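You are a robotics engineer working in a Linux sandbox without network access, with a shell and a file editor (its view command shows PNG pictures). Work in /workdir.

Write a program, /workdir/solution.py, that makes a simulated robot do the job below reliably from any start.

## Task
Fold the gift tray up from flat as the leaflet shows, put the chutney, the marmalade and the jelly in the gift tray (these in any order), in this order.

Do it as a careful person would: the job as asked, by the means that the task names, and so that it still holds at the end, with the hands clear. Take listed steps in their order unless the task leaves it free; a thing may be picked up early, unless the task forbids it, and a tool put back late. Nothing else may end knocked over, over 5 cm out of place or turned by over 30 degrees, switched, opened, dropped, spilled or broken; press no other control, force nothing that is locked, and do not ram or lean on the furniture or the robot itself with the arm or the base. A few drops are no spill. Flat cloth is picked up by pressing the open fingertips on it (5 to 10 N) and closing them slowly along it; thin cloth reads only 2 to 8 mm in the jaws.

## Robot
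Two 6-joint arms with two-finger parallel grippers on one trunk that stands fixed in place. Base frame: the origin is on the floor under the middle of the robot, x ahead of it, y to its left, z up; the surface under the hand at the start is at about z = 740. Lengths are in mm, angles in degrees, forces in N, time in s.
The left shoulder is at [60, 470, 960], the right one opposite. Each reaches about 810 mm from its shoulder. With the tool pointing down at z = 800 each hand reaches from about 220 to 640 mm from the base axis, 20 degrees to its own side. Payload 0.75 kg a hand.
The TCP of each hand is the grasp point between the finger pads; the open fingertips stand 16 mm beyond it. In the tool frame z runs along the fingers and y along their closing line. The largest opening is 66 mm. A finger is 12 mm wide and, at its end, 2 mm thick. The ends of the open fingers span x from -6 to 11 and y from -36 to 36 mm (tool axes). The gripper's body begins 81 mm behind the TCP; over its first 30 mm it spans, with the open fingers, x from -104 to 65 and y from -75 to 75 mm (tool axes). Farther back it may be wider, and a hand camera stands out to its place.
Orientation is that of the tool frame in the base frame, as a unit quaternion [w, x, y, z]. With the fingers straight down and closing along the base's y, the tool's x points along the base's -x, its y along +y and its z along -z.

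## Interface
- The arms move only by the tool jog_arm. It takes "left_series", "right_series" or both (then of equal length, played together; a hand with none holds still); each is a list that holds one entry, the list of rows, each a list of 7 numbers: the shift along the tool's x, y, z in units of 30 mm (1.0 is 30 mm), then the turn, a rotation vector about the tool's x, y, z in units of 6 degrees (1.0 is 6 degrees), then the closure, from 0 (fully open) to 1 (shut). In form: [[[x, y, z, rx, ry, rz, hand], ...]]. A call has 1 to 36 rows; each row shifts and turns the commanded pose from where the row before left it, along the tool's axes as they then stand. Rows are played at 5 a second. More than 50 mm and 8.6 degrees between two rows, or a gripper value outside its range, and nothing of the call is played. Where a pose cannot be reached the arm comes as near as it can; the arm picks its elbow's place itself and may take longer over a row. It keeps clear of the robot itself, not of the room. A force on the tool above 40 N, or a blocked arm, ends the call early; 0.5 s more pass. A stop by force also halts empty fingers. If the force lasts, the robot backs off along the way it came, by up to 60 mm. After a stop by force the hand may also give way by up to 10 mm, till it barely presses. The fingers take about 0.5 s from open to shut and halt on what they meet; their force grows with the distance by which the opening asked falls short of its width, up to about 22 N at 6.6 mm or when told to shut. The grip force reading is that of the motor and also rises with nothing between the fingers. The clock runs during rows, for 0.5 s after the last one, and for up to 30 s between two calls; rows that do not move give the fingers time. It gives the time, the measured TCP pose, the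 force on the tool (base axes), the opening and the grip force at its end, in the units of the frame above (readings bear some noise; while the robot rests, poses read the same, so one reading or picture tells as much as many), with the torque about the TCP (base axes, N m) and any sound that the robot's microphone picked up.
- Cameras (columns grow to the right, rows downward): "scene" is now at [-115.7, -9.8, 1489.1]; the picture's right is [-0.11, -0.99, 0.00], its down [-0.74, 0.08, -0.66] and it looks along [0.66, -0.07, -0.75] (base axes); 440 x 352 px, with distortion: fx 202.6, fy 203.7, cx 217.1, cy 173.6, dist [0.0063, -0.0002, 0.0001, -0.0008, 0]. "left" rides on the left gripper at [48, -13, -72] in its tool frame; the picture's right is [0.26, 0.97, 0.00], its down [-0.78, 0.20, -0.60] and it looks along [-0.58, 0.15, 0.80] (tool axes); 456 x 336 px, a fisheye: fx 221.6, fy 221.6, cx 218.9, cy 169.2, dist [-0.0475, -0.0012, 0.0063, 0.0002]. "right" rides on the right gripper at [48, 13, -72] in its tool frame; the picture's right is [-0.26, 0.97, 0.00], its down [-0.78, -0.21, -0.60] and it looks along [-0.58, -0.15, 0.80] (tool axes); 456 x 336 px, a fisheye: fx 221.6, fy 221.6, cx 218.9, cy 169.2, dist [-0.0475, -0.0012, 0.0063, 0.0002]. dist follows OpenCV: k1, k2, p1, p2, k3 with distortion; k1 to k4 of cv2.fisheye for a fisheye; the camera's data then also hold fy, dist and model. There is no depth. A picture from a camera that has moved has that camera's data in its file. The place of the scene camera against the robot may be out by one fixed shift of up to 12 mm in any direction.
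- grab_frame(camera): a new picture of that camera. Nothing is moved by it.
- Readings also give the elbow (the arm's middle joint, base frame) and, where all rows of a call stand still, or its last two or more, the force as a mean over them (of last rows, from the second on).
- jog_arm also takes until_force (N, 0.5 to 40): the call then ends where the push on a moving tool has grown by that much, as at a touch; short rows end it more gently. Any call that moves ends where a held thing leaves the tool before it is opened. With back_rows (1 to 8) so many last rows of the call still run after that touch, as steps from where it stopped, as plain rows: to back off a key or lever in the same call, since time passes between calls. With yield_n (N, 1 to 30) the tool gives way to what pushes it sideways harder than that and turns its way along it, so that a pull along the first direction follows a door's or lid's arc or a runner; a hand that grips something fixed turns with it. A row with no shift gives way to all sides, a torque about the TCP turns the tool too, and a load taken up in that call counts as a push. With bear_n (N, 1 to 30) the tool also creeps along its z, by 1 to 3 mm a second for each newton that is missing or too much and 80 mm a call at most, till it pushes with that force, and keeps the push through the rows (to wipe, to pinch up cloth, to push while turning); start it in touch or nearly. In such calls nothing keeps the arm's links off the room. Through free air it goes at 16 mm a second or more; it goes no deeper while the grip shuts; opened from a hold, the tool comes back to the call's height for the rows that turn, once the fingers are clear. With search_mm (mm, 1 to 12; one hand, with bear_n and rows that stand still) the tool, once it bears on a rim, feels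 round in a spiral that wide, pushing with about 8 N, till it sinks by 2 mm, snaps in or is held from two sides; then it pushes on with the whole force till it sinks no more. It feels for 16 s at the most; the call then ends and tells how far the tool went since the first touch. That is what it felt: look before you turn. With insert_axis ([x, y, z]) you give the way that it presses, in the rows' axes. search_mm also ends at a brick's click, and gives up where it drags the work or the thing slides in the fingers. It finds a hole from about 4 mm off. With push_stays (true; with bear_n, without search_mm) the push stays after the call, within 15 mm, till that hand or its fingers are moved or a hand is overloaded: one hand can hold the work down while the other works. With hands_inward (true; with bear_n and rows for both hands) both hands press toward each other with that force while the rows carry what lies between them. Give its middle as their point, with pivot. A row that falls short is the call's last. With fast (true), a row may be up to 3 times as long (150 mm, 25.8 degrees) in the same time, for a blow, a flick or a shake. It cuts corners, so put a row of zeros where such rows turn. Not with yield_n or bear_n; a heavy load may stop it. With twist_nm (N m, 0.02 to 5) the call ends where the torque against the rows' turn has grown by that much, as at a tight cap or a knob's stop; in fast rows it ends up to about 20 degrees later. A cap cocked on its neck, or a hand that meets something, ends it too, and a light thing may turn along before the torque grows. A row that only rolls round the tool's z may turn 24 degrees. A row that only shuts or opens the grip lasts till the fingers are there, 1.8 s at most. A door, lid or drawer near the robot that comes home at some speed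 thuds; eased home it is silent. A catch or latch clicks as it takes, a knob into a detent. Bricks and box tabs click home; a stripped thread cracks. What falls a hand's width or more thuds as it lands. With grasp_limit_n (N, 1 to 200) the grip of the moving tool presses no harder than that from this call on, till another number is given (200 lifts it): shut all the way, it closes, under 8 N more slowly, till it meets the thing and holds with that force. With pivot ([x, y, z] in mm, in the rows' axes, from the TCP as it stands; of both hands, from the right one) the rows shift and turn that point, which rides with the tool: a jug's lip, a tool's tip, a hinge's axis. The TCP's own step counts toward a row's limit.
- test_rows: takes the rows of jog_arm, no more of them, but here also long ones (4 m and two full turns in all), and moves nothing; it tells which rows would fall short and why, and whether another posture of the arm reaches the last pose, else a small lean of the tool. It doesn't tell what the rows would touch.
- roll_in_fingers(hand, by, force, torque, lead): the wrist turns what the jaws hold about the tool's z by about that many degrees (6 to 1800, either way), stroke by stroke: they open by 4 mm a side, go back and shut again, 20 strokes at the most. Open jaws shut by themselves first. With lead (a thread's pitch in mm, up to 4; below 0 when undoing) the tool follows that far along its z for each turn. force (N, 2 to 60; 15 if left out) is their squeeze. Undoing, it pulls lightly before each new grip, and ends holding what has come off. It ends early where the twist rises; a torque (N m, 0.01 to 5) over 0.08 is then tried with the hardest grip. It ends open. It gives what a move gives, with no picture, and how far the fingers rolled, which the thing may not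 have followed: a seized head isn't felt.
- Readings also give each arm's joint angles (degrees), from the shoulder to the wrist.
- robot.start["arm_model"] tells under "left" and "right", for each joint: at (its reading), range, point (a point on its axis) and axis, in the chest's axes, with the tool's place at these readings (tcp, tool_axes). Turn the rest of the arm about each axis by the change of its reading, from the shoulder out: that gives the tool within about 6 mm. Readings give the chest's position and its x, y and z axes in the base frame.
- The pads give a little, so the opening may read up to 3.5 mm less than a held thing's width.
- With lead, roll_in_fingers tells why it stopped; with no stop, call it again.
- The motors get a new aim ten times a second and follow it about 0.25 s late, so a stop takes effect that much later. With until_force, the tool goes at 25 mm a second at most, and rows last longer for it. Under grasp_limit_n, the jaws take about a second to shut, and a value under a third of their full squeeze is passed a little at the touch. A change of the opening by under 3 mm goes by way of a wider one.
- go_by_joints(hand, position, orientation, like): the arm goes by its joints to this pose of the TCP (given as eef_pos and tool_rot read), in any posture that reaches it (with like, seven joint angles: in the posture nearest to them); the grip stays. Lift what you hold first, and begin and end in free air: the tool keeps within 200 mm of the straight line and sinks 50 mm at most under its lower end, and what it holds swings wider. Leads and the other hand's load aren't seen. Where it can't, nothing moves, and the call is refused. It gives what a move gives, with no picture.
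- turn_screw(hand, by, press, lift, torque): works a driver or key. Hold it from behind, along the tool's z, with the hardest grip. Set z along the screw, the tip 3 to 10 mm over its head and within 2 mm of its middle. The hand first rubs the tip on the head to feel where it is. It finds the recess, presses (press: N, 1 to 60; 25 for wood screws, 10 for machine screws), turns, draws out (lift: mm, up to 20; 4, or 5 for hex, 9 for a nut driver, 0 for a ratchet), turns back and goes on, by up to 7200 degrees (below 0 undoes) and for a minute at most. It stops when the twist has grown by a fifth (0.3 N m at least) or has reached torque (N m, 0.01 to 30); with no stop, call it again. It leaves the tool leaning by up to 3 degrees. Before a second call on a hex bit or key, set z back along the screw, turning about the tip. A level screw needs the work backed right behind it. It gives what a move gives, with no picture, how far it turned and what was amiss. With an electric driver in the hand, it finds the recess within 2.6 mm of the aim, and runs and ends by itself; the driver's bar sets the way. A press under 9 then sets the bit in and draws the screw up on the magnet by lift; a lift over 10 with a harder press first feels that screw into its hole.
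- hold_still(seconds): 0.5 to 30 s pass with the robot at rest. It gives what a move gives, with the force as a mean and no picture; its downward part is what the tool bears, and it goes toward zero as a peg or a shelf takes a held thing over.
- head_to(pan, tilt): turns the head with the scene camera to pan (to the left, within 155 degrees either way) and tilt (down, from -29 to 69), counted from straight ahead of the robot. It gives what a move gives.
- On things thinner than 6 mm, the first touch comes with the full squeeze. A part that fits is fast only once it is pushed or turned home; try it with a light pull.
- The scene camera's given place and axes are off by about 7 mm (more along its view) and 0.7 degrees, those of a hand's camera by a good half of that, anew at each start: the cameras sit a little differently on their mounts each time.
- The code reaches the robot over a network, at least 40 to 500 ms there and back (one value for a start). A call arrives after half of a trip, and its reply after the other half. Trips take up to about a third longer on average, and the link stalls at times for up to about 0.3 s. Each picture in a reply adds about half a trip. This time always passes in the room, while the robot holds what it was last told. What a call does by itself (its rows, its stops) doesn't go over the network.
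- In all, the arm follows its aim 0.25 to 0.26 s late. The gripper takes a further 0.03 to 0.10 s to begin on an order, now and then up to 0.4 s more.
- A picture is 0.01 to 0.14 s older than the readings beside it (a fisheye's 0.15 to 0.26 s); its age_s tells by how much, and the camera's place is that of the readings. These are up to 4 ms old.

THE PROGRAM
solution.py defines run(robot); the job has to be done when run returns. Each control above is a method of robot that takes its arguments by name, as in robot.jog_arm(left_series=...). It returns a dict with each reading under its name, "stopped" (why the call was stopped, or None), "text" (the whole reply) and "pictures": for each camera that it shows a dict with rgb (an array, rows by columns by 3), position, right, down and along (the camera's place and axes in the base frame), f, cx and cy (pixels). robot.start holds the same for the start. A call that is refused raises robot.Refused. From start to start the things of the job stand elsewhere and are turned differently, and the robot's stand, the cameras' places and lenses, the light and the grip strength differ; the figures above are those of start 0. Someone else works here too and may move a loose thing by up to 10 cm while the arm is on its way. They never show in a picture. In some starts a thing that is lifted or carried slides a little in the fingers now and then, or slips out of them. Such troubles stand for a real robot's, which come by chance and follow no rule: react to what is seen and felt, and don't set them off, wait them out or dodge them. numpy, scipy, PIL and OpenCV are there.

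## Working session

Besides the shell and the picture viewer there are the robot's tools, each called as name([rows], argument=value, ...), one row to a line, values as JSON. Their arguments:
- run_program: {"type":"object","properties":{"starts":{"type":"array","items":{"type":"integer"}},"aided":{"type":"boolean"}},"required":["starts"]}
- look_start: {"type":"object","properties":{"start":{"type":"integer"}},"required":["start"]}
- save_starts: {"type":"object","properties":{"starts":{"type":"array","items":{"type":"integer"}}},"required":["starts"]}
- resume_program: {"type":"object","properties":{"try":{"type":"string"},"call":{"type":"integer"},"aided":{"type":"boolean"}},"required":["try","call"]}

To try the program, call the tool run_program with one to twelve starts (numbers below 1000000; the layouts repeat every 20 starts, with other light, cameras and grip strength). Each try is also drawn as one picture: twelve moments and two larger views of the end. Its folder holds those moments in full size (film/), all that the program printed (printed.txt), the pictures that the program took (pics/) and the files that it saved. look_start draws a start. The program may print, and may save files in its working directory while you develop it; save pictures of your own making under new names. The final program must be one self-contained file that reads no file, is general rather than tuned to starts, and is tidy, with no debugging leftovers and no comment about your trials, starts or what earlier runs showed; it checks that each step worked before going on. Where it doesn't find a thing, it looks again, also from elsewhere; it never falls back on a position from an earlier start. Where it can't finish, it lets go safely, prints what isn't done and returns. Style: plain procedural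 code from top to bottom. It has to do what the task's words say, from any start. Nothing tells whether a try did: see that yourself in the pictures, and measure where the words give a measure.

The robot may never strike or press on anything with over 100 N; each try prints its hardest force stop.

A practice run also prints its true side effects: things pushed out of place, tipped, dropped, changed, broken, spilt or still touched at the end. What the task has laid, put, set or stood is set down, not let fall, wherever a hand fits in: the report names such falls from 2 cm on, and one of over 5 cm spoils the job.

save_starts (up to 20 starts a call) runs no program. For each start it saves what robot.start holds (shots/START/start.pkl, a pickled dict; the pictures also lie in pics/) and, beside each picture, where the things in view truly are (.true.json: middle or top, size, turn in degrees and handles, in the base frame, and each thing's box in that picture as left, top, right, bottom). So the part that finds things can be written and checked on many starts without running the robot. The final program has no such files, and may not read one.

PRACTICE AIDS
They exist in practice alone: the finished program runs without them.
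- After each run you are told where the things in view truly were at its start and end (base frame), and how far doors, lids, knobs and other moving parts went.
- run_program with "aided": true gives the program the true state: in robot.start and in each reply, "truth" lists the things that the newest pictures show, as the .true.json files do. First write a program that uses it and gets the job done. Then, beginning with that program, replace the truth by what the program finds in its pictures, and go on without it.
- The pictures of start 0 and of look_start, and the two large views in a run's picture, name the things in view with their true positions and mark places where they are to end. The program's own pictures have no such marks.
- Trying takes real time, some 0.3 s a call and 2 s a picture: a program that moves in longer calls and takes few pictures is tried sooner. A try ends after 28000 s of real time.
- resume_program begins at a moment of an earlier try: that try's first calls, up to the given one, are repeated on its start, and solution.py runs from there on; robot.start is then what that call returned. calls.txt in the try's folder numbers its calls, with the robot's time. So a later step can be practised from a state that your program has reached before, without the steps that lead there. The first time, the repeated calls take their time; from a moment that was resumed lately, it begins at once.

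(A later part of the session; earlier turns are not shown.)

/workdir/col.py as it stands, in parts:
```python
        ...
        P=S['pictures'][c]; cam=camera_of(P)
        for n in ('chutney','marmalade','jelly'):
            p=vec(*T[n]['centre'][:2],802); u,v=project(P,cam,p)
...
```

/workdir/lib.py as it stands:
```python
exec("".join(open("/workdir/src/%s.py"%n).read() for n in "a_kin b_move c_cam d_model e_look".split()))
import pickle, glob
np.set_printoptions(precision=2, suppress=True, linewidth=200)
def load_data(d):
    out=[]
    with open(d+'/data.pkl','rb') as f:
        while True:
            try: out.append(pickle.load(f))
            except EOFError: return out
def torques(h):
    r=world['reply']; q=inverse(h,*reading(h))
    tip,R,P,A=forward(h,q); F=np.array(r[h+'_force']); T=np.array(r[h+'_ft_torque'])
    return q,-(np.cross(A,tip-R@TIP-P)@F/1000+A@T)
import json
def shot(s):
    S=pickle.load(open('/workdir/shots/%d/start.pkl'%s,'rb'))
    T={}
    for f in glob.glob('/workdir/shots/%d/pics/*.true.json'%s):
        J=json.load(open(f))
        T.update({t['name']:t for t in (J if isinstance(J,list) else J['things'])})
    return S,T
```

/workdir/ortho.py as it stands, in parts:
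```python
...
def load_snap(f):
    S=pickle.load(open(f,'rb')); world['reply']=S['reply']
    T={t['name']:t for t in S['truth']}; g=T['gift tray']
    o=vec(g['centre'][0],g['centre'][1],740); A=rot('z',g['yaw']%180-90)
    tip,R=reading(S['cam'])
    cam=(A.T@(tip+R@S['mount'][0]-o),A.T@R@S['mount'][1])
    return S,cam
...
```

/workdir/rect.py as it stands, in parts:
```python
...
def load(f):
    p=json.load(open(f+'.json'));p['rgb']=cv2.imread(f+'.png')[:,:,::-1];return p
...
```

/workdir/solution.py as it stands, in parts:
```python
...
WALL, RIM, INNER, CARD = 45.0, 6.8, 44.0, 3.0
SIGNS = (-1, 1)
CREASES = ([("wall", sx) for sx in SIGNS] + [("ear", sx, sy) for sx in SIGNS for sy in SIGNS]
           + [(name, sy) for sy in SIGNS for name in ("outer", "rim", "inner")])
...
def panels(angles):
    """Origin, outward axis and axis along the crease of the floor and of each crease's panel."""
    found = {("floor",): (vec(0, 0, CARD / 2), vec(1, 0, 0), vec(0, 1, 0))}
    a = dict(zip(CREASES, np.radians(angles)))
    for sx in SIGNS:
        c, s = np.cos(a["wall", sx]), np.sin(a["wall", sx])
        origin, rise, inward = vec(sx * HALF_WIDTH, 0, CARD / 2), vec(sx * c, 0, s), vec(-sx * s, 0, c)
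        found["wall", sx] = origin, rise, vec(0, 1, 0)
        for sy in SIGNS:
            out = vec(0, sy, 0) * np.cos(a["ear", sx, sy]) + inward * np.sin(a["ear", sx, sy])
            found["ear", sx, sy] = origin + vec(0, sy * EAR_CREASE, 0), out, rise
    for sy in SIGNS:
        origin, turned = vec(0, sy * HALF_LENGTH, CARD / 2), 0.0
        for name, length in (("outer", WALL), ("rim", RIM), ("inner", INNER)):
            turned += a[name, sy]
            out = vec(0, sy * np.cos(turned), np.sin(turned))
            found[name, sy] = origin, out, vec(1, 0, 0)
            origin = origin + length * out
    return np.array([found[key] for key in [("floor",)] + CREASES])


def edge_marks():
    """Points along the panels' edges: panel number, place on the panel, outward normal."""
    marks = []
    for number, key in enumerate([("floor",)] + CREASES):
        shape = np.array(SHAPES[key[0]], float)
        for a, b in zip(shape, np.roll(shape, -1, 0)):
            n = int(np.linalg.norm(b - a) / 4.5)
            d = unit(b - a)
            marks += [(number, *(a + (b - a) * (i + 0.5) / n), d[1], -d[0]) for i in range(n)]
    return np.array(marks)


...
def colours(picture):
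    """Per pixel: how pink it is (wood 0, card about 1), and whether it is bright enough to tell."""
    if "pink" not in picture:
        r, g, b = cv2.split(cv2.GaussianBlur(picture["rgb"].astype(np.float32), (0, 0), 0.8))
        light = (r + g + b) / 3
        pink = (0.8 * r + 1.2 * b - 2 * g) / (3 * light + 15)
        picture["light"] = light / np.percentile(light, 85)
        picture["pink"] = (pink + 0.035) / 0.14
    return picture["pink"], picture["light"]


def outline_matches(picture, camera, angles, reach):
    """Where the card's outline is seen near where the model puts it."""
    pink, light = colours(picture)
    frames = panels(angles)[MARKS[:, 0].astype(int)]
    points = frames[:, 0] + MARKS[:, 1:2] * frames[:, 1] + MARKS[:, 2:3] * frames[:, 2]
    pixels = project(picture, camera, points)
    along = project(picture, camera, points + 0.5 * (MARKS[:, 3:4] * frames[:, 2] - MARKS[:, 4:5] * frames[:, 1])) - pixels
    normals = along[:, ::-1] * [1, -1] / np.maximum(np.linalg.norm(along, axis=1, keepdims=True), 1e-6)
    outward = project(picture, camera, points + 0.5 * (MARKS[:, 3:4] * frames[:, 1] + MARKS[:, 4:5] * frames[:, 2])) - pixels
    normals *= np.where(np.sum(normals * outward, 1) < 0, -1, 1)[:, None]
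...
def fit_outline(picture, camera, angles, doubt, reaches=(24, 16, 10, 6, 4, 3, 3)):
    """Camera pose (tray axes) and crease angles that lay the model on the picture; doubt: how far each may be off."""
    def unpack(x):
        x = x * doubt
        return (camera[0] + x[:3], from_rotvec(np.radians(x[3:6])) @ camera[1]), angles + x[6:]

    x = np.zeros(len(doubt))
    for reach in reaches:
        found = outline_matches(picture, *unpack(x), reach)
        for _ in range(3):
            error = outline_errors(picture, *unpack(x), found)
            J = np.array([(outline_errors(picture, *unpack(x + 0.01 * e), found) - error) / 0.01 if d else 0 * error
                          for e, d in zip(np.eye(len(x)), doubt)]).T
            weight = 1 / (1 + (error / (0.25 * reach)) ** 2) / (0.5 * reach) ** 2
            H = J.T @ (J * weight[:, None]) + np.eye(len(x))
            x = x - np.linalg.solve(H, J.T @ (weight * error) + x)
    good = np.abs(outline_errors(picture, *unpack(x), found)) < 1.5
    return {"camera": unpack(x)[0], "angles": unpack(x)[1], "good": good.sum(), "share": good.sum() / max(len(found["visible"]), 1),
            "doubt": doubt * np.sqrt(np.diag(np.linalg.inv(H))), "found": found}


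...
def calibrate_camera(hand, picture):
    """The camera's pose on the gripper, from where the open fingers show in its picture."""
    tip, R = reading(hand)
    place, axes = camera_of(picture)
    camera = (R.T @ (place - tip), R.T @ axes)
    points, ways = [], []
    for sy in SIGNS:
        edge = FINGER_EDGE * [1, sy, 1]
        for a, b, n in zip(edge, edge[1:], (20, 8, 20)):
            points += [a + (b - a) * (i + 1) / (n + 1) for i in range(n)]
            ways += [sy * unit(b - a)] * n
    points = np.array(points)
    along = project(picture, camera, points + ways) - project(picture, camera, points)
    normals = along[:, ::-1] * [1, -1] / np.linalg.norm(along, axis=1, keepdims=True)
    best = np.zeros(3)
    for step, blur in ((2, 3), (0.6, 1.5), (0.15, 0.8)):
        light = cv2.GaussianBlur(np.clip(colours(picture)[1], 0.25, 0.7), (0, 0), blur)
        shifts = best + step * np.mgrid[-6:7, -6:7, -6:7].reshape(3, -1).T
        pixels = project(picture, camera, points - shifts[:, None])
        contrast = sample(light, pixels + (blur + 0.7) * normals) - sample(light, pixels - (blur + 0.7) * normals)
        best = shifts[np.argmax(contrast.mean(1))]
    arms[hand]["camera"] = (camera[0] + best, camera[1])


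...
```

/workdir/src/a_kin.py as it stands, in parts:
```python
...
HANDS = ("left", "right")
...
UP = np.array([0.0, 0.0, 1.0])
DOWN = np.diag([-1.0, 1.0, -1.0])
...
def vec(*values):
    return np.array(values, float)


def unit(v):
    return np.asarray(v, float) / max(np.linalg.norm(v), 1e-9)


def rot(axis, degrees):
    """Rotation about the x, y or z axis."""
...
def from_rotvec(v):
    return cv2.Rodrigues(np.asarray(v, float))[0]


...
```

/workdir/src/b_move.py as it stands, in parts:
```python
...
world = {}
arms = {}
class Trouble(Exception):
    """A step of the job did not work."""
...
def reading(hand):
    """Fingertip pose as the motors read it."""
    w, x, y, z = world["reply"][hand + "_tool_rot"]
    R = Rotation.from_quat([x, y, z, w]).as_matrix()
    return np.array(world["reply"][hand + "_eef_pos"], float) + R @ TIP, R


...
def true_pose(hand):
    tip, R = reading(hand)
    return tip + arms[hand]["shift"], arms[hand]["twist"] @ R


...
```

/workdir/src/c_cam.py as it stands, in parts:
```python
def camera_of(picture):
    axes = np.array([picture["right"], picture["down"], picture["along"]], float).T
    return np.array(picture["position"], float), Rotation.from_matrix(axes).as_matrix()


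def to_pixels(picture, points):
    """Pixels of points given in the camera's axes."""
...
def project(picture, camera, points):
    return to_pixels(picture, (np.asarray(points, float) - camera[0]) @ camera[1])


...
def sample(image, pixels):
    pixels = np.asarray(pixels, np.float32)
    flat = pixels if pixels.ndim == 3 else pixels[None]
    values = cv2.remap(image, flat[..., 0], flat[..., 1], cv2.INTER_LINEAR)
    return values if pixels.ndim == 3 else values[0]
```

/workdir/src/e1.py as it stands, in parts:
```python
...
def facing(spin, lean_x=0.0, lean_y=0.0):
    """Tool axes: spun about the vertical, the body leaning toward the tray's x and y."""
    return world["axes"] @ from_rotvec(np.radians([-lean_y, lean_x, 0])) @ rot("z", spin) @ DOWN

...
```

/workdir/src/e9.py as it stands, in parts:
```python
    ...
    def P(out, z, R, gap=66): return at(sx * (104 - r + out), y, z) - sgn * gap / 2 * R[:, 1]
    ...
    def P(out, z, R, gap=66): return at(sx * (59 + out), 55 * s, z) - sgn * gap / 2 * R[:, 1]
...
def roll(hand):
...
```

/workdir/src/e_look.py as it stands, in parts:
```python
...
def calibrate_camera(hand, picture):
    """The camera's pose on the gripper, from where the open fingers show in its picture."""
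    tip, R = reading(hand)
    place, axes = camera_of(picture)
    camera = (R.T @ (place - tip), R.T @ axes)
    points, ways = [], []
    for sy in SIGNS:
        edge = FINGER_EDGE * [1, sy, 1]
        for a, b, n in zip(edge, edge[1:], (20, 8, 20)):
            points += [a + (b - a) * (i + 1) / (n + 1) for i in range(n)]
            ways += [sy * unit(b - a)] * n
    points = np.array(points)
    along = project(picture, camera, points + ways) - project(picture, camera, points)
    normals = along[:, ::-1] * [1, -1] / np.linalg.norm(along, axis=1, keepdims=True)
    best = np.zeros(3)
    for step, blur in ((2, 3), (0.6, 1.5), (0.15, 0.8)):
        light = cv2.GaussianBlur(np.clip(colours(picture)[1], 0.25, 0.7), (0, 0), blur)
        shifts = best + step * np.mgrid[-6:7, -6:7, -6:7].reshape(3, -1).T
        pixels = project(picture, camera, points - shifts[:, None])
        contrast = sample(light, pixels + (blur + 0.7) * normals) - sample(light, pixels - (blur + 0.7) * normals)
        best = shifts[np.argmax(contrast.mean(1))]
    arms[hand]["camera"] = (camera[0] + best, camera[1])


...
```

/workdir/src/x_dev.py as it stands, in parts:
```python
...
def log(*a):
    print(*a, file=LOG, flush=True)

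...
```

View /workdir/v/a.png

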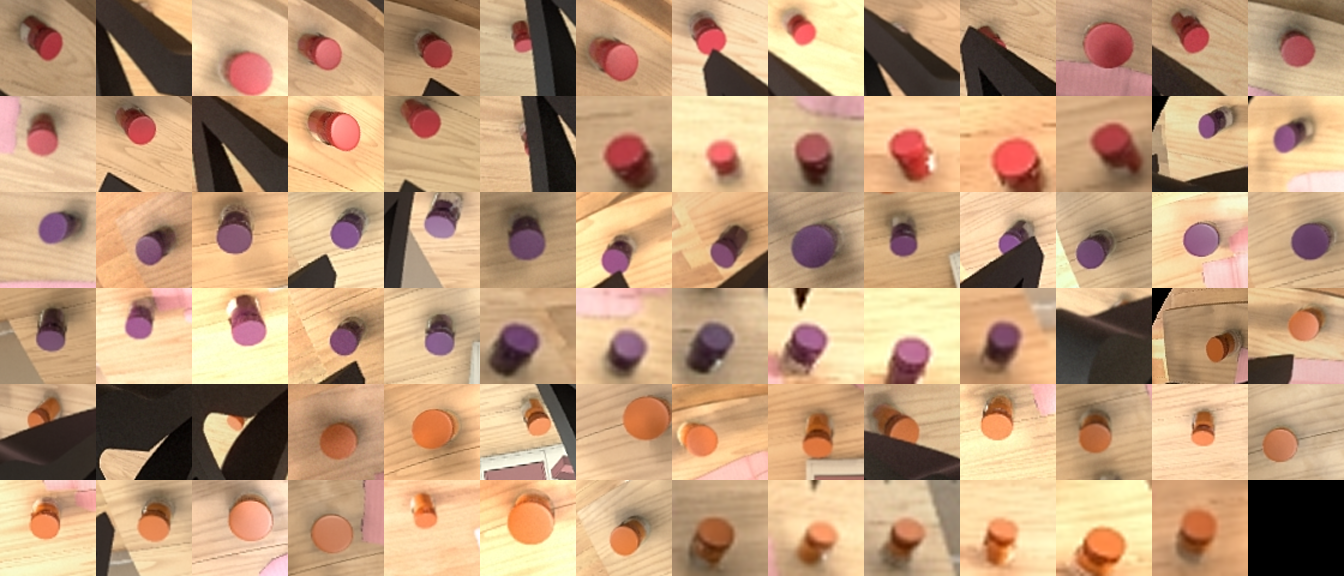

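```bash
cd /workdir; mkdir -p old; cp -r src old/src1; cp lib.py old/; cat > src/d_model.py <<'E'


# The tray's axes: x across it, away from the robot; y along it, to the left; z up from the table.
HALF_WIDTH, HALF_LENGTH, EAR_CREASE = 59.0, 120.8, 117.3
WALL, RIM, INNER, CARD = 45.0, 6.8, 43.0, 3.0
CREASES = ([("wall", sx) for sx in SIGNS] + [("ear", sx, sy) for sx in SIGNS for sy in SIGNS]
           + [(name, sy) for sy in SIGNS for name in ("outer", "rim", "inner")])
SHAPES = {"floor": [(-59, -120.8), (59, -120.8), (59, 120.8), (-59, 120.8)],
          "wall": [(0, -117.3), (45, -117.3), (45, 117.3), (0, 117.3)],
          "ear": [(0, 3), (48, 3), (51.5, 6.5), (51.5, 26), (29, 41.5), (0, 43.5)],
          "outer": [(0, -60.5), (45, -60.5), (45, 60.5), (0, 60.5)],
          "rim": [(0, -56.7), (6.8, -56.7), (6.8, 56.7), (0, 56.7)],
          "inner": [(0, -56.7), (43, -53.5), (43, -42.5), (45.7, -40.5), (45.7, -21.5), (43, -19.5),
                    (43, 19.5), (45.7, 21.5), (45.7, 40.5), (43, 42.5), (43, 53.5), (0, 56.7)]}
# The angles that a crease is looked for at; an end's three creases go together.
STATES = {"wall": [[a] for a in (0, 8, 16, 26, 38, 50, 62, 72, 81)],
          "ear": [[a] for a in (-35, -22, -10, 0, 20, 45, 88)],
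          "outer": [[0, 0, 0], [10, 0, 0], [20, 0, 0], [35, 0, 0], [50, 0, 0], [50, 35, 0], [50, 45, 25], [50, 48, 60], [90, 90, 90]]}


def panels(angles):
    """Origin, outward axis and axis along the crease of the floor and of each crease's panel."""
    found = {("floor",): (vec(0, 0, CARD / 2), vec(1, 0, 0), vec(0, 1, 0))}
    a = dict(zip(CREASES, np.radians(angles)))
    for sx in SIGNS:
        c, s = np.cos(a["wall", sx]), np.sin(a["wall", sx])
        origin, rise, inward = vec(sx * HALF_WIDTH, 0, CARD / 2), vec(sx * c, 0, s), vec(-sx * s, 0, c)
        found["wall", sx] = origin, rise, vec(0, 1, 0)
        for sy in SIGNS:
            out = vec(0, sy, 0) * np.cos(a["ear", sx, sy]) + inward * np.sin(a["ear", sx, sy])
            found["ear", sx, sy] = origin + vec(0, sy * EAR_CREASE, 0), out, rise
    for sy in SIGNS:
        origin, turned = vec(0, sy * HALF_LENGTH, CARD / 2), 0.0
        for name, length in (("outer", WALL), ("rim", RIM), ("inner", INNER)):
            turned += a[name, sy]
            out = vec(0, sy * np.cos(turned), np.sin(turned))
            found[name, sy] = origin, out, vec(1, 0, 0)
            origin = origin + length * out
    return np.array([found[key] for key in [("floor",)] + CREASES])


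def edge_marks(spacing, start):
    """Points along the panels' edges: panel number, place on the panel, outward normal."""
    marks = []
    for number, key in enumerate([("floor",)] + CREASES):
        shape = np.array(SHAPES[key[0]], float)
        for a, b in zip(shape, np.roll(shape, -1, 0)):
            n, d = max(1, int(np.linalg.norm(b - a) / spacing)), unit(b - a)
            marks += [(number, *(a + (b - a) * (i + start) / n), d[1], -d[0]) for i in range(n)]
    return np.array(marks)


MARKS, RINGS = edge_marks(4.5, 0.5), edge_marks(16, 0)


def mark_points(marks, angles):
    frames = panels(angles)[marks[:, 0].astype(int)]
    return frames[:, 0] + marks[:, 1:2] * frames[:, 1] + marks[:, 2:3] * frames[:, 2], frames


def silhouette(picture, camera, angles):
    mask = np.zeros(picture["rgb"].shape[:2], np.uint8)
    pixels = np.round(project(picture, camera, mark_points(RINGS, angles)[0]) * 8).astype(np.int32)
    for number in range(len(CREASES) + 1):
        cv2.fillPoly(mask, [pixels[RINGS[:, 0] == number]], 1, shift=3)
    return mask


def ramp(values, low, high):
    return np.clip((values - low) / (high - low), 0, 1)


def add_colours(picture):
    """Per pixel: brightness, redness and blueness against the wood, and how much it looks like card."""
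    r, g, b = cv2.split(cv2.GaussianBlur(picture["rgb"].astype(np.float32), (0, 0), 0.8) + 3)
    light, red, blue = r / np.percentile(r, 88), np.log(r / g), np.log(b / g)
    wood = (light > 0.6) & (blue < -0.17) & (g < 250)
    wood_red, wood_blue = (np.median(red[wood]), np.median(blue[wood])) if wood.sum() > 2000 else (0.2, -0.27)
    pink = np.minimum(ramp(blue - wood_blue, 0, 0.25), np.maximum(ramp(b, 222, 250), ramp(g, 256, 250)))
    pink *= np.maximum(ramp(red, 0.09, 0.17), ramp(r, 240, 252))
    picture.update(light=light, red=red - wood_red, blue=blue - wood_blue, pink=pink.astype(np.float32),
                   card=(2 * ramp(pink, 0.35, 0.75) - 1) * (cv2.erode(light, np.ones((3, 3))) > 0.4))
    return picture


def agreement(picture, camera, angles):
    """Pixels of card that the model covers, less the other pixels that it covers."""
    return float(picture["card"][silhouette(picture, camera, angles) > 0].sum())


def search_place(picture, camera, angles, steps):
    """Slide and spin the camera over the model till they agree best."""
    best = agreement(picture, camera, angles)
    for step in steps:
        for _ in range(6):
            pivot = vec(*np.clip(camera[0][:2], -60, 60), 0)
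            tries = [(camera[0] + step * vec(x, y, 0), camera[1]) for x in (-1, 0, 1) for y in (-1, 0, 1) if x or y]
            tries += [(pivot + R @ (camera[0] - pivot), R @ camera[1]) for R in (rot("z", s * step / 2.5) for s in SIGNS)]
            scores = [agreement(picture, other, angles) for other in tries]
            if max(scores) <= best:
                break
            best, camera = max(scores), tries[np.argmax(scores)]
    return camera


def search_creases(picture, camera, angles, creases):
    """Change a crease's state where another one agrees clearly better."""
    margin = 0.002 * abs(agreement(picture, camera, angles))
    for key in creases:
        first = CREASES.index(key)
        tries = [np.r_[angles[:first], state, angles[first + len(state):]] for state in STATES[key[0]]]
        scores = [agreement(picture, camera, other) for other in tries]
        if max(scores) > agreement(picture, camera, angles) + margin:
            angles = tries[np.argmax(scores)]
    return angles


def outline_matches(picture, camera, angles, reach):
    """Where the card's outline is seen near where the model puts it."""
    points, frames = mark_points(MARKS, angles)
    pixels = project(picture, camera, points)
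    along = project(picture, camera, points + 0.5 * (MARKS[:, 3:4] * frames[:, 2] - MARKS[:, 4:5] * frames[:, 1])) - pixels
    normals = along[:, ::-1] * [1, -1] / np.maximum(np.linalg.norm(along, axis=1, keepdims=True), 1e-6)
    outward = project(picture, camera, points + 0.5 * (MARKS[:, 3:4] * frames[:, 1] + MARKS[:, 4:5] * frames[:, 2])) - pixels
    normals *= np.where(np.sum(normals * outward, 1) < 0, -1, 1)[:, None]
    lifted = project(picture, camera, points + CARD / 2 * np.cross(frames[:, 1], frames[:, 2])) - pixels
    face = np.sign(np.sum(lifted * normals, 1))
    pixels = pixels + face[:, None] * lifted
    mask = silhouette(picture, camera, angles).astype(np.float32)
    free = np.all([sample(mask, pixels + beyond) < 0.2 for beyond in (2.5 * normals, 5 * normals, 2.5 * normals + 8 * outward)], 0)
    steps = np.arange(-reach - 4, reach + 5)
    lines = pixels[:, None] + steps[None, :, None] * normals[:, None]
    lit = cv2.erode(sample(picture["light"], lines), np.ones((1, 9), np.uint8)) > 0.4
    drop = cv2.filter2D(sample(picture["pink"], lines), -1, vec(0.2, 0.4, 0.4, 0, -0.4, -0.4, -0.2)[None])
    score = np.where(lit & (np.abs(steps) <= reach), drop * (1 - 0.3 * np.abs(steps) / reach), 0)
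    best = np.clip(np.argmax(score, 1), 1, len(steps) - 2)
    before, peak, after = [drop[np.arange(len(best)), best + i] for i in (-1, 0, 1)]
    offset = steps[best] + np.clip(0.5 * (after - before) / np.maximum(2 * peak - before - after, 1e-3), -1, 1)
    seen = free & (score.max(1) > 0.25)
    return {"marks": MARKS[seen], "face": face[seen], "normals": normals[seen], "visible": np.sum(seen | free & lit[:, reach + 4]),
            "pixels": (pixels + offset[:, None] * normals)[seen]}


def outline_errors(picture, camera, angles, found):
    points, frames = mark_points(found["marks"], angles)
    points = points + CARD / 2 * found["face"][:, None] * np.cross(frames[:, 1], frames[:, 2])
    return np.sum((project(picture, camera, points) - found["pixels"]) * found["normals"], 1)


def fit_outline(picture, camera, angles, doubt, reaches):
    """Camera pose (tray axes) and crease angles that lay the model on the picture; doubt: how far each may be off."""
    def unpack(x):
        x = x * doubt
        return (camera[0] + x[:3], from_rotvec(np.radians(x[3:6])) @ camera[1]), angles + x[6:]

    x = np.zeros(len(doubt))
    for reach in reaches:
        found = outline_matches(picture, *unpack(x), reach)
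        for _ in range(3):
            error = outline_errors(picture, *unpack(x), found)
            J = np.array([(outline_errors(picture, *unpack(x + 0.01 * e), found) - error) / 0.01 if d else 0 * error
                          for e, d in zip(np.eye(len(x)), doubt)]).T
            weight = 1 / (1 + (error / (0.3 * reach)) ** 2) / (0.5 * reach) ** 2
            x = x - np.linalg.solve(J.T @ (J * weight[:, None]) + np.eye(len(x)), J.T @ (weight * error) + x)
    good = np.sum(np.abs(outline_errors(picture, *unpack(x), found)) < 1.5)
    return {"camera": unpack(x)[0], "angles": unpack(x)[1], "good": good, "share": good / max(found["visible"], 1)}
E
python3 - <<'E'
s=open('/workdir/src/a_kin.py').read()
if 'SIGNS' not in s: s=s.replace('HANDS = ','SIGNS = (-1, 1)\nHANDS = ')
open('/workdir/src/a_kin.py','w').write(s)
s=open('/workdir/src/e_look.py').read()
s=s.replace('colours(picture)[1]','picture["light"]')
open('/workdir/src/e_look.py','w').write(s)
E
cat > t1.py <<'E'
from ortho import *
import time
ims=[]
fs=[f for r in ('019_start7','022_start7','023_start7','029_start7') for f in sorted(glob.glob('runs/%s/snap_*'%r))]
for f in fs:
    if 'mount' not in pickle.load(open(f,'rb')): continue
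    S,cam=load_snap(f); P=add_colours(S['pic']); A=S['angles'].copy(); t=time.time()
    cam=search_place(P,cam,A,(8,4))
    loose=np.abs(A)>3
    F=fit_outline(P,cam,A+loose*4,np.r_[10,10,8,3,3,3,6*loose],(20,12,8,5,3,3))
    tip,R=reading(S['cam']); Rt=F['camera'][1]@S['mount'][1].T; tt=F['camera'][0]-Rt@S['mount'][0]
    print(f[5:8],f[-13:-4],F['good'],'%.2f'%F['share'],'dz %.1f'%(tt[2]+740-tip[2]),A[loose].round(),(F['angles']-A)[loose].round(),'%.2fs'%(time.time()-t))
    im=P['rgb'][...,::-1].copy(); M=outline_matches(P,F['camera'],F['angles'],6); e=outline_errors(P,F['camera'],F['angles'],M)
    for p,x in zip(M['pixels'],e): cv2.circle(im,tuple(np.round(p).astype(int)),2,(0,180,0) if abs(x)<1.5 else (0,0,255) if x>0 else (255,0,0),-1)
    ims.append(cv2.resize(im[::-1,::-1],(342,252),interpolation=cv2.INTER_AREA))
ims=ims[:25]
while len(ims)%5: ims.append(ims[0]*0)
cv2.imwrite('v/a.png',np.vstack([np.hstack(ims[i:i+5]) for i in range(0,len(ims),5)]))
E
python3 t1.py
```

```text
019 001_right 143 0.99 dz 2.2 [] [] 0.08s
019 002_right 144 1.00 dz 1.9 [] [] 0.07s
019 003_right 89 0.99 dz 3.6 [] [] 0.11s
019 _004_left 125 1.00 dz 0.2 [] [] 0.09s
019 _005_left 108 1.00 dz -0.2 [] [] 0.09s
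019 006_right 153 1.00 dz 2.8 [12.] [2.] 0.09s
019 _007_left 110 1.00 dz -3.2 [12.] [5.] 0.09s
019 _008_left 89 0.98 dz -1.1 [12.] [4.] 0.07s
019 009_right 114 0.96 dz 5.3 [10. 17.] [0. 1.] 0.10s
019 _010_left 120 0.98 dz -3.4 [10. 17.] [2. 3.] 0.09s
019 _011_left 103 0.96 dz -5.1 [10. 17.] [2. 2.] 0.08s
019 _012_left 129 0.99 dz -0.7 [ 10.  82. -33. -33.] [5. 4. 4. 1.] 0.11s
019 _013_left 120 0.99 dz -0.2 [ 10.  82. -33. -33.] [3. 3. 4. 1.] 0.10s
019 014_right 154 0.96 dz 4.5 [ 82.  82. -34. -34. -33. -33.] [ 3.  3.  5.  4. -0.  4.] 0.13s
019 _015_left 106 1.00 dz 0.1 [ 82.  82. -34. -34. -33. -33.] [4. 3. 4. 4. 4. 1.] 0.11s
019 _016_left 121 0.95 dz 2.5 [ 83.  82. -34. -33. -41.] [6. 4. 4. 4. 2.] 0.10s
019 _017_left 95 0.97 dz 1.2 [ 83.  82. -34. -33. -41.] [6. 5. 4. 4. 3.] 0.09s
019 _018_left 69 0.97 dz 1.1 [ 83.  82. -34. -33. -41.] [4. 8. 4. 4. 6.] 0.10s
019 _019_left 3 0.75 dz -0.2 [ 83.  82. -34. -33. -41.] [4. 4. 4. 4. 4.] 0.09s
022 014_right 153 0.96 dz 4.4 [ 82.  82. -34. -34. -33. -33.] [4. 3. 5. 4. 0. 4.] 0.10s
022 _015_left 106 1.00 dz -0.4 [ 82.  82. -34. -34. -33. -33.] [4. 4. 4. 4. 4. 1.] 0.10s
022 _016_left 99 0.79 dz -0.1 [ 80.  80. -34.  90. -34.  87.] [4. 3. 4. 4. 4. 4.] 0.12s
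022 _017_left 89 1.00 dz -0.3 [ 80.  80. -34.  90. -34.  87.] [3. 2. 4. 3. 4. 4.] 0.10s
022 _018_left 52 1.00 dz 0.5 [ 80.  80. -34.  90. -34.  87.] [4. 4. 4. 4. 4. 4.] 0.10s
022 _019_left 13 0.93 dz -3.3 [ 80.  80. -34.  90. -33.  87.] [4. 4. 4. 4. 4. 4.] 0.08s
023 _017_left 235 0.90 dz 2.8 [ 80.  80. -34.  90. -34.  87.] [-1.  3. -4.  4.  4.  3.] 0.10s
023 _019_left 77 1.00 dz -0.4 [ 83.  80. -34.  89. -34.  86.  20.] [ 3.  1.  4.  3.  4.  4. -0.] 0.16s
023 020_right 131 0.99 dz 4.8 [ 83.  80. -34.  89. -32.  86.  20.] [3. 3. 4. 4. 0. 2. 0.] 0.14s
023 _021_left 5 1.00 dz 0.1 [ 83.  80. -34.  89. -32.  86.  19.] [4. 4. 4. 4. 4. 4. 3.] 0.11s
029 _024_left 146 0.93 dz 1.6 [ 84.  84. -34.  89. -32.  89.  89.  81.  98.] [1. 4. 4. 0. 4. 1. 4. 1. 7.] 0.14s
```

View /workdir/v/a.png

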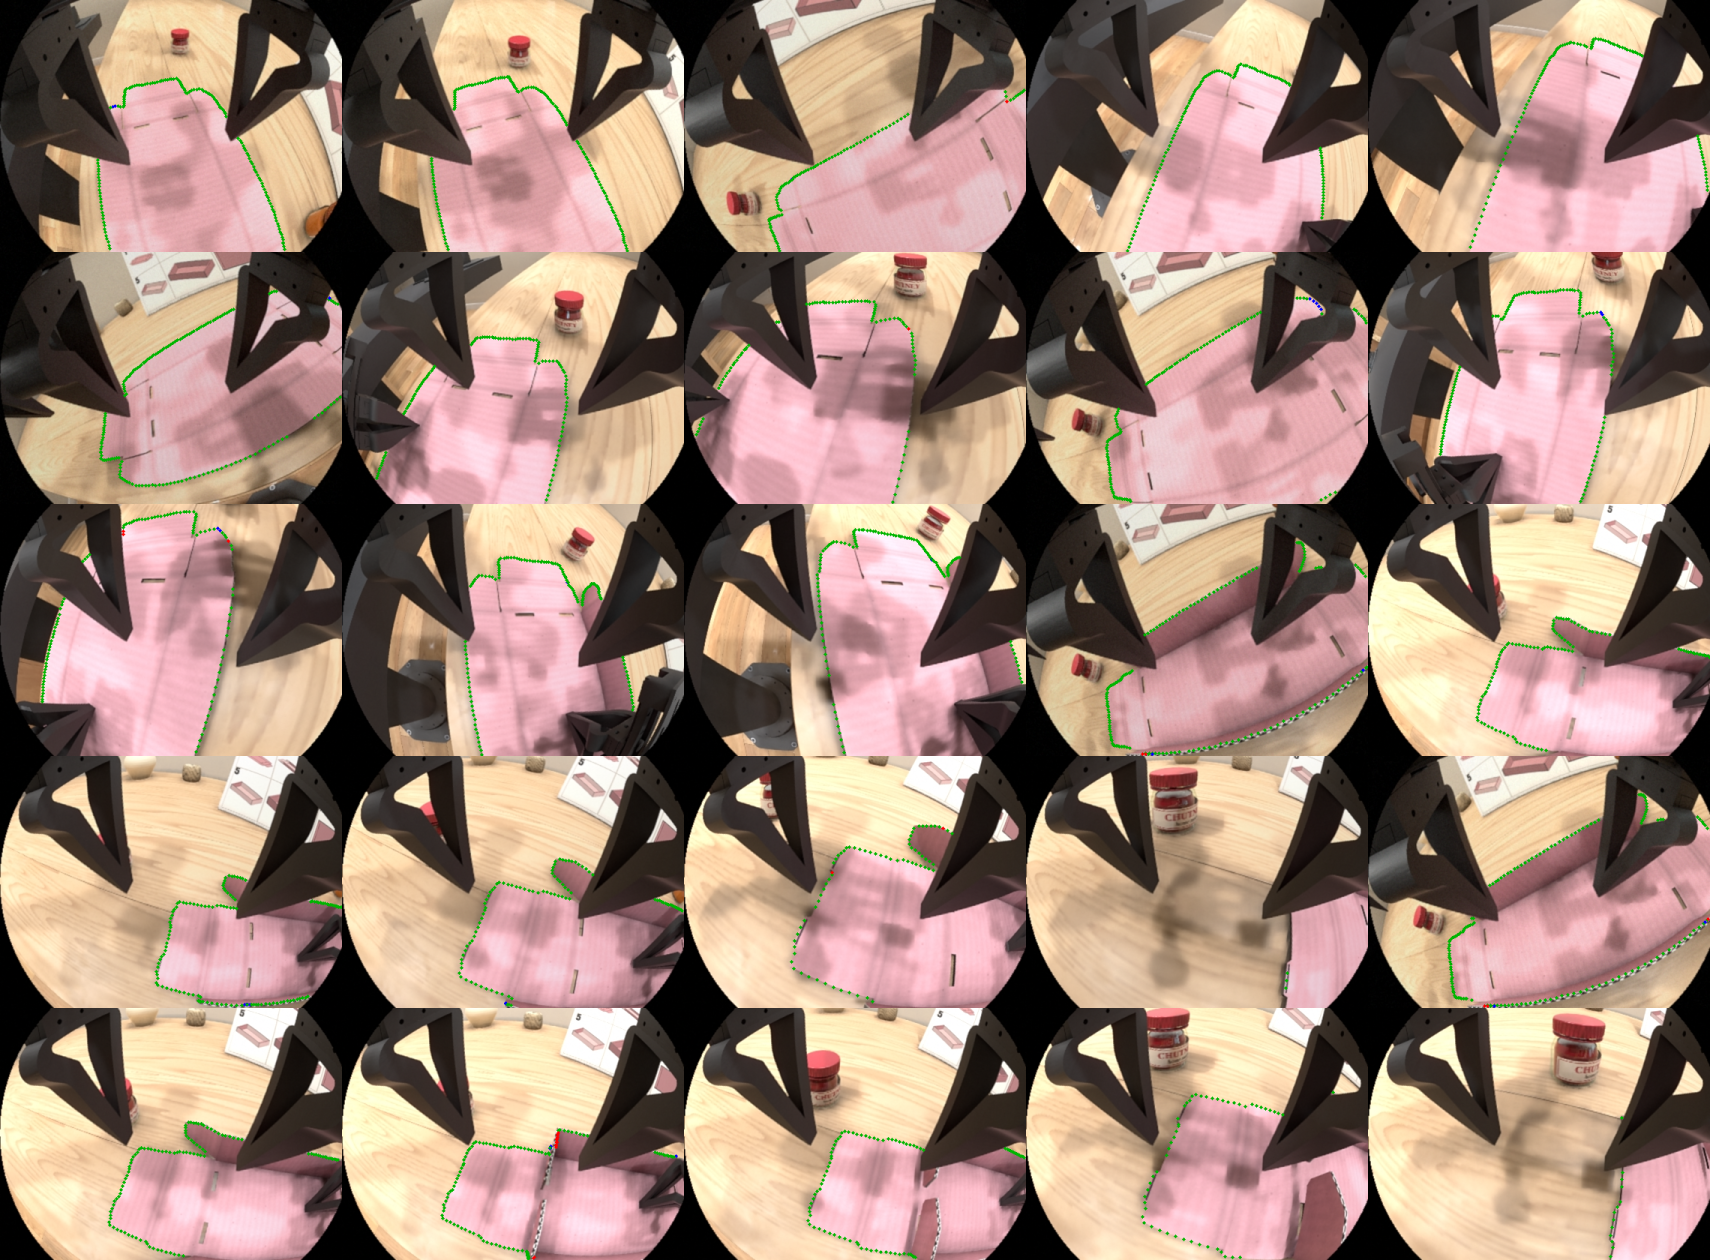

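```bash
cd /workdir; python3 - <<'E'
s=open('src/d_model.py').read()
s=s.replace('''place on the panel, outward normal."""''','''place on the panel, outward normal, whether the edge is a crease."""''')
s=s.replace('''            marks += [(number, *(a + (b - a) * (i + start) / n), d[1], -d[0]) for i in range(n)]''',
'''            crease = {"floor": True, "wall": d[1] < 0.5, "ear": d[1] < -0.99, "inner": d[1] < -0.99}.get(key[0], d[0] == 0)
            marks += [(number, *(a + (b - a) * (i + start) / n), d[1], -d[0], crease) for i in range(n)]''')
s=s.replace('''    lifted = project(picture, camera, points + CARD / 2 * np.cross(frames[:, 1], frames[:, 2])) - pixels
    face = np.sign(np.sum(lifted * normals, 1))
''','''    across = np.cross(frames[:, 1], frames[:, 2])
    lifted = project(picture, camera, points + CARD / 2 * across) - pixels
    # A cut edge isn't pink, so there the outline is that of the face turned to the camera.
    face = np.sign(np.where(MARKS[:, 5], np.sum(lifted * normals, 1), np.sum(across * (camera[0] - points), 1)))
''')
s=s.replace("/ (0.5 * reach) ** 2\n","/ (0.3 * reach) ** 2\n")
open('src/d_model.py','w').write(s)
E
python3 t1.py | cut -c1-110
```

```text
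019 001_right 144 0.99 dz 2.2 [] [] 0.10s
019 002_right 144 1.00 dz 1.9 [] [] 0.07s
019 003_right 90 0.99 dz 3.5 [] [] 0.12s
019 _004_left 126 1.00 dz -0.4 [] [] 0.10s
019 _005_left 108 0.99 dz -0.3 [] [] 0.10s
019 006_right 157 1.00 dz 3.4 [12.] [2.] 0.08s
019 _007_left 111 1.00 dz -2.7 [12.] [5.] 0.08s
019 _008_left 90 0.98 dz -0.9 [12.] [4.] 0.06s
019 009_right 110 0.95 dz 5.0 [10. 17.] [-6.  2.] 0.07s
019 _010_left 124 0.99 dz -3.7 [10. 17.] [1. 1.] 0.08s
019 _011_left 101 0.96 dz -5.8 [10. 17.] [0. 1.] 0.07s
019 _012_left 128 1.00 dz -1.8 [ 10.  82. -33. -33.] [5. 2. 4. 1.] 0.07s
019 _013_left 118 0.98 dz -0.2 [ 10.  82. -33. -33.] [3. 2. 4. 1.] 0.06s
019 014_right 113 0.99 dz 4.1 [ 82.  82. -34. -34. -33. -33.] [0. 0. 4. 8. 1. 4.] 0.08s
019 _015_left 105 0.99 dz 0.1 [ 82.  82. -34. -34. -33. -33.] [ 4. -1.  4.  4.  4.  0.] 0.09s
019 _016_left 106 0.95 dz 0.9 [ 83.  82. -34. -33. -41.] [ 0.  2.  4.  4. -0.] 0.10s
019 _017_left 91 0.93 dz 1.8 [ 83.  82. -34. -33. -41.] [-0.  0.  4.  4.  1.] 0.09s
019 _018_left 71 0.99 dz 1.0 [ 83.  82. -34. -33. -41.] [4. 8. 4. 4. 6.] 0.09s
019 _019_left 0 0.00 dz 0.0 [ 83.  82. -34. -33. -41.] [4. 4. 4. 4. 4.] 0.09s
022 014_right 119 0.99 dz 3.9 [ 82.  82. -34. -34. -33. -33.] [ 0.  0. 10.  8.  1.  4.] 0.10s
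022 _015_left 103 0.96 dz -0.4 [ 82.  82. -34. -34. -33. -33.] [ 4. -1.  4.  4.  4.  0.] 0.10s
022 _016_left 91 0.73 dz -3.5 [ 80.  80. -34.  90. -34.  87.] [2. 3. 4. 4. 4. 4.] 0.11s
022 _017_left 89 0.99 dz -0.4 [ 80.  80. -34.  90. -34.  87.] [ 3. -1.  4.  2.  4.  4.] 0.10s
022 _018_left 51 1.00 dz 0.6 [ 80.  80. -34.  90. -34.  87.] [4. 4. 4. 4. 4. 4.] 0.08s
022 _019_left 10 0.91 dz -1.1 [ 80.  80. -34.  90. -33.  87.] [4. 4. 4. 4. 4. 4.] 0.10s
023 _017_left 236 0.92 dz 1.5 [ 80.  80. -34.  90. -34.  87.] [-3. -1. -4.  4.  4. -1.] 0.13s
023 _019_left 78 1.00 dz -0.1 [ 83.  80. -34.  89. -34.  86.  20.] [ 4. -0.  4.  2.  4.  4. -0.] 0.12s
023 020_right 102 0.89 dz 4.1 [ 83.  80. -34.  89. -32.  86.  20.] [ 9.  1.  4.  4.  0.  2. -1.] 0.12s
023 _021_left 0 0.00 dz 0.0 [ 83.  80. -34.  89. -32.  86.  19.] [4. 4. 4. 4. 4. 4. 4.] 0.09s
029 _024_left 137 0.89 dz 7.8 [ 84.  84. -34.  89. -32.  89.  89.  81.  98.] [-4.  3.  4.  4.  4.  4.  5.  2. 
```

```bash
cd /workdir; cat > src/e_look.py <<'E'


TABLE = 740.0
JAR_RADIUS, JAR_HEIGHT = 23.5, 62.0
JARS = ("chutney", "marmalade", "jelly")
FINGER_EDGE = np.array([[-16.7, 33, -60.2], [-5, 33, 0], [4.9, 32.7, 0], [13.7, 52, -43.2]])


def at(x, y, z):
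    """A point given in the tray's axes."""
    return world["origin"] + world["axes"] @ vec(x, y, z)


def facing(spin, lean_x=0.0, lean_y=0.0):
    """Tool axes: spun about the vertical, the body leaning toward the tray's x and y."""
    return world["axes"] @ rot("y", lean_x) @ rot("x", -lean_y) @ rot("z", spin) @ DOWN


def in_tray(point):
    return (point - world["origin"]) @ world["axes"]


def angle(*key):
    return world["angles"][CREASES.index(key)]


def expect(key, *angles):
    first = CREASES.index(key)
    world["angles"][first:first + len(angles)] = angles


def yaw_of(R):
    return np.degrees(np.arctan2(R[1, 0] - R[0, 1], R[0, 0] + R[1, 1]))


def grab(camera):
    return add_colours(world["robot"].grab_frame(camera=camera)["pictures"][camera])


def calibrate_camera(hand, picture):
    """The camera's pose on the gripper, from where the open fingers show in its picture."""
    tip, R = reading(hand)
    place, axes = camera_of(picture)
    camera = (R.T @ (place - tip), R.T @ axes)
    points, ways = [], []
    for sy in SIGNS:
        edge = FINGER_EDGE * [1, sy, 1]
        for a, b, n in zip(edge, edge[1:], (20, 8, 20)):
            points += [a + (b - a) * (i + 1) / (n + 1) for i in range(n)]
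            ways += [sy * unit(b - a)] * n
    points = np.array(points)
    along = project(picture, camera, points + ways) - project(picture, camera, points)
    normals = along[:, ::-1] * [1, -1] / np.linalg.norm(along, axis=1, keepdims=True)
    best = np.zeros(3)
    for step, blur in ((2, 3), (0.6, 1.5), (0.15, 0.8)):
        light = cv2.GaussianBlur(np.clip(picture["light"], 0.25, 0.7), (0, 0), blur)
        shifts = best + step * np.mgrid[-6:7, -6:7, -6:7].reshape(3, -1).T
        pixels = project(picture, camera, points - shifts[:, None])
        contrast = sample(light, pixels + (blur + 0.7) * normals) - sample(light, pixels - (blur + 0.7) * normals)
        best = shifts[np.argmax(contrast.mean(1))]
    arms[hand]["camera"] = (camera[0] + best, camera[1])


def hand_camera(hand):
    tip, R = true_pose(hand)
    return tip + R @ arms[hand]["camera"][0], R @ arms[hand]["camera"][1]


def hide_jars(picture, camera, feet):
    """Leave the jars out of what the picture tells about the card."""
    ring = [(JAR_RADIUS + 6) * rot("z", a)[0] + z * UP for a in range(0, 360, 20) for z in (0, JAR_HEIGHT + 4)]
    for foot in feet:
        seen = (foot + ring - camera[0]) @ camera[1]
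        if seen[:, 2].min() > 0:
            hull = cv2.convexHull(to_pixels(picture, seen).astype(np.int32))
            for layer in ("light", "card"):
                cv2.fillConvexPoly(picture[layer], hull, 0)


def look(hand, creases=(), close=False):
    """Find the tray with a hand's camera: its place, its creases' angles, and the hand's true height and lean."""
    arm, picture = arms[hand], grab(hand)
    place, axes = hand_camera(hand)
    hide_jars(picture, (place, axes), world["jars"].values())
    camera, angles = (in_tray(place), world["axes"].T @ axes), world["angles"]
    loose = np.array([12 if key in creases else 0 if abs(a) < 3 else 1.5 if key[0] == "wall" else 5 for key, a in zip(CREASES, angles)])
    if close:
        fit = fit_outline(picture, camera, angles, np.r_[4, 4, 2, 0.5, 0.5, 0.5, 0.3 * loose], (12, 8, 5, 3, 3))
    else:
        for _ in range(3):
            fit = max((fit_outline(picture, guess, angles, np.r_[10, 10, 6, 3, 3, 3, loose], (20, 12, 8, 5, 3, 3))
                       for guess in (camera, search_place(picture, camera, angles, (16, 8, 4)))), key=lambda fit: fit["good"] * fit["share"])
            angles = search_creases(picture, fit["camera"], fit["angles"], creases)
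            if angles is fit["angles"]:
                break
    if fit["good"] < 30 or fit["share"] < 0.6:
        raise Trouble(f"the {hand} camera doesn't make out the tray")
    R = fit["camera"][1] @ arm["camera"][1].T
    tip = fit["camera"][0] - R @ arm["camera"][0]
    read_tip, read_R = reading(hand)
    axes = rot("z", yaw_of(read_R @ R.T))
    shift, twist = (TABLE + tip[2] - read_tip[2]) * UP, axes @ R @ read_R.T
    world.update(origin=read_tip + shift - axes @ tip, axes=axes, angles=fit["angles"])
    correct(hand, shift - arm["overhang"] * UP, twist)
    return fit


def from_above(picture, camera, image, xs, ys, z):
    """A layer of the picture, laid on a level plane: rows by x, columns by y."""
    grid = np.stack(np.meshgrid(xs, ys, [z], indexing="ij"), -1)[:, :, 0]
    return sample(image, project(picture, camera, grid))


def find_tray(picture):
    """The tray's origin and axes in a picture of the scene camera, or None."""
    place, axes = camera_of(picture)
    xs, ys = np.arange(200, 760, 4.0), np.arange(-560, 560, 4.0)
    card = cv2.morphologyEx((from_above(picture, (place, axes), picture["card"], xs, ys, TABLE) > 0).astype(np.uint8), cv2.MORPH_OPEN, np.ones((5, 5)))
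    count, labels, stats, _ = cv2.connectedComponentsWithStats(card)
    if count < 2:
        return None
    i, j = np.nonzero(labels == 1 + np.argmax(stats[1:, cv2.CC_STAT_AREA]))
    along = np.linalg.eigh(np.cov(i, j))[1][:, 1]
    guesses = [(vec(xs[i].mean(), ys[j].mean(), TABLE), rot("z", np.degrees(np.arctan2(along[1], along[0])) % 180 - 90))]
    guesses += [(world["origin"], world["axes"])] if "origin" in world else []
    camera = max((search_place(picture, ((place - origin) @ R, R.T @ axes), world["angles"], (16, 8, 4)) for origin, R in guesses),
                 key=lambda camera: agreement(picture, camera, world["angles"]))
    camera = fit_outline(picture, camera, world["angles"], np.r_[40, 40, 6, 0.5, 0.5, 4, np.zeros(len(CREASES))], (5, 3, 3))["camera"]
    if agreement(picture, camera, world["angles"]) < 0.4 * max(silhouette(picture, camera, world["angles"]).sum(), 1000):
        return None
    sights = (vec([0, 100, 0], [0, -100, 0]) - camera[0]) @ camera[1] @ axes.T
    left, right = place + sights * (TABLE - place[2]) / sights[:, 2:]
    return (left + right) / 2, rot("z", np.degrees(np.arctan2(right[0] - left[0], left[1] - right[1])))


def find_table_edge(picture):
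    """How far ahead the table begins: the first dark line on the way from the tray to the robot."""
    xs = np.arange(world["origin"][0], 190, -2.0)
    light = from_above(picture, camera_of(picture), picture["light"], xs, np.arange(-280, 280, 8.0), TABLE) + 0.02
    fall = np.median(light[6:] / light[:-6], axis=1)
    first = np.argmax(np.r_[fall[:-1] < 0.85, True])
    return xs[first + np.argmin(fall[first:first + 6]) + 3]


def lid_colour(picture, name):
    red, blue = picture["red"], picture["blue"]
    likeness = {"chutney": ramp(red, 0.3, 0.6) * ramp(blue, 0.0, 0.15) * ramp(blue - 0.4 * red, 0.45, 0.3),
                "marmalade": ramp(red, 0.08, 0.3) * ramp(blue, 0.2, 0.1) * ramp(red + 0.6 * blue, 0.62, 0.47),
                "jelly": ramp(blue, 0.36, 0.56) * ramp(blue - red, 0.05, 0.2) * ramp(red, -0.1, 0.0)}[name]
    return (likeness * ramp(picture["light"], 0.2, 0.3)).astype(np.float32)


def find_lid(picture, camera, name, xs, ys):
    """Where on a grid a disc of the lid's colour stands out most, and how well."""
    colour = from_above(picture, camera, lid_colour(picture, name), xs, ys, TABLE + JAR_HEIGHT)
    n = int(42 / (xs[1] - xs[0]))
    distance = np.hypot(*np.mgrid[-n:n + 1, -n:n + 1]) * (xs[1] - xs[0])
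    disc, ring = distance < JAR_RADIUS, (distance > JAR_RADIUS + 6) & (distance < 42)
    score = cv2.filter2D(colour, -1, disc / disc.sum() - ring / ring.sum())
    i, j = np.unravel_index(np.argmax(score), score.shape)
    return vec(xs[i], ys[j], TABLE), score[i, j]


def fit_lid(picture, camera, foot):
    """Lay the lid's rim on the picture's colour edges; gives the jar's foot and the share of the rim that is seen."""
    image = np.log(cv2.GaussianBlur(picture["rgb"].astype(np.float32), (0, 0), 0.9) + 20)
    ways = np.array([rot("z", a)[0] for a in range(0, 360, 8)])
    weight = np.where(ways @ (camera[0] - foot) < JAR_RADIUS, 1, 0.3)
    for step, blur in ((2.0, 2.0), (0.6, 1.2)):
        feet = foot + step * np.mgrid[-6:7, -6:7, -3:4].reshape(3, -1).T
        inside, outside = [sample(image, project(picture, camera, feet[:, None] + JAR_HEIGHT * UP + (JAR_RADIUS + s * blur) * ways)) for s in SIGNS]
        contrast = np.linalg.norm(inside - outside, axis=2)
        best = np.argmax(np.sqrt(np.minimum(contrast, 0.8)) @ weight)
        foot = feet[best]
    return foot, (contrast[best] > 0.1) @ weight / weight.sum()


def look_at_jar(hand, name):
    picture, camera, near = grab(hand), hand_camera(hand), world["jars"][name]
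    foot, score = find_lid(picture, camera, name, near[0] + np.arange(-120, 121, 2.0), near[1] + np.arange(-120, 121, 2.0))
    foot, share = fit_lid(picture, camera, foot)
    if score < 0.15 or share < 0.5:
        raise Trouble(f"the {hand} camera doesn't see the {name}")
    world["jars"][name] = vec(foot[0], foot[1], TABLE)
    return np.linalg.norm(world["jars"][name] - near)
E
cat > t2.py <<'E'
from lib import *
import time
for s in range(20):
    S,T=shot(s); g=T['gift tray']; world.clear(); world['angles']=np.zeros(12); world['reply']=S
    t=time.time(); P=add_colours(S['pictures']['scene']); r=find_tray(P)
    world['origin'],world['axes']=r
    e=r[0][:2]-g['centre'][:2]
    line='%2d tray %s %.1f edge %d'%(s,e.round(),yaw_of(r[1])-(g['yaw']%180-90),find_table_edge(P))
    xs,ys=np.arange(220,760,3.),np.arange(-620,620,3.)
    for n in JARS:
        f,sc=find_lid(P,camera_of(P),n,xs,ys)
        Q=dict(P); Q['light']=P['light'].copy(); Q['card']=P['card'].copy(); hide_jars(Q,camera_of(P),[f])
        line+=' | %s %.2f (%.2f)'%((f[:2]-T[n]['centre'][:2]-e).round(),sc,find_lid(Q,camera_of(P),n,xs,ys)[1])
    for h in HANDS:
        arms[h]={}; calibrate_camera(h,add_colours(S['pictures'][h])); line+=' %s'%arms[h]['camera'][0].round().astype(int)
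    print(line)
E
python3 t2.py
```

```text
 0 tray [0. 9.] 1.0 edge 279 | [-10.  -9.] 0.84 (0.00) | [-7.  6.] 0.79 (0.30) | [-1.  9.] 0.72 (0.00) [ 42 -12 -89] [ 45  14 -89]Traceback (most recent call last):
  File "/workdir/t2.py", line 6, in <module>
    world['origin'],world['axes']=r
    ^^^^^^^^^^^^^^^^^^^^^^^^^^^^^
TypeError: cannot unpack non-iterable NoneType object
```

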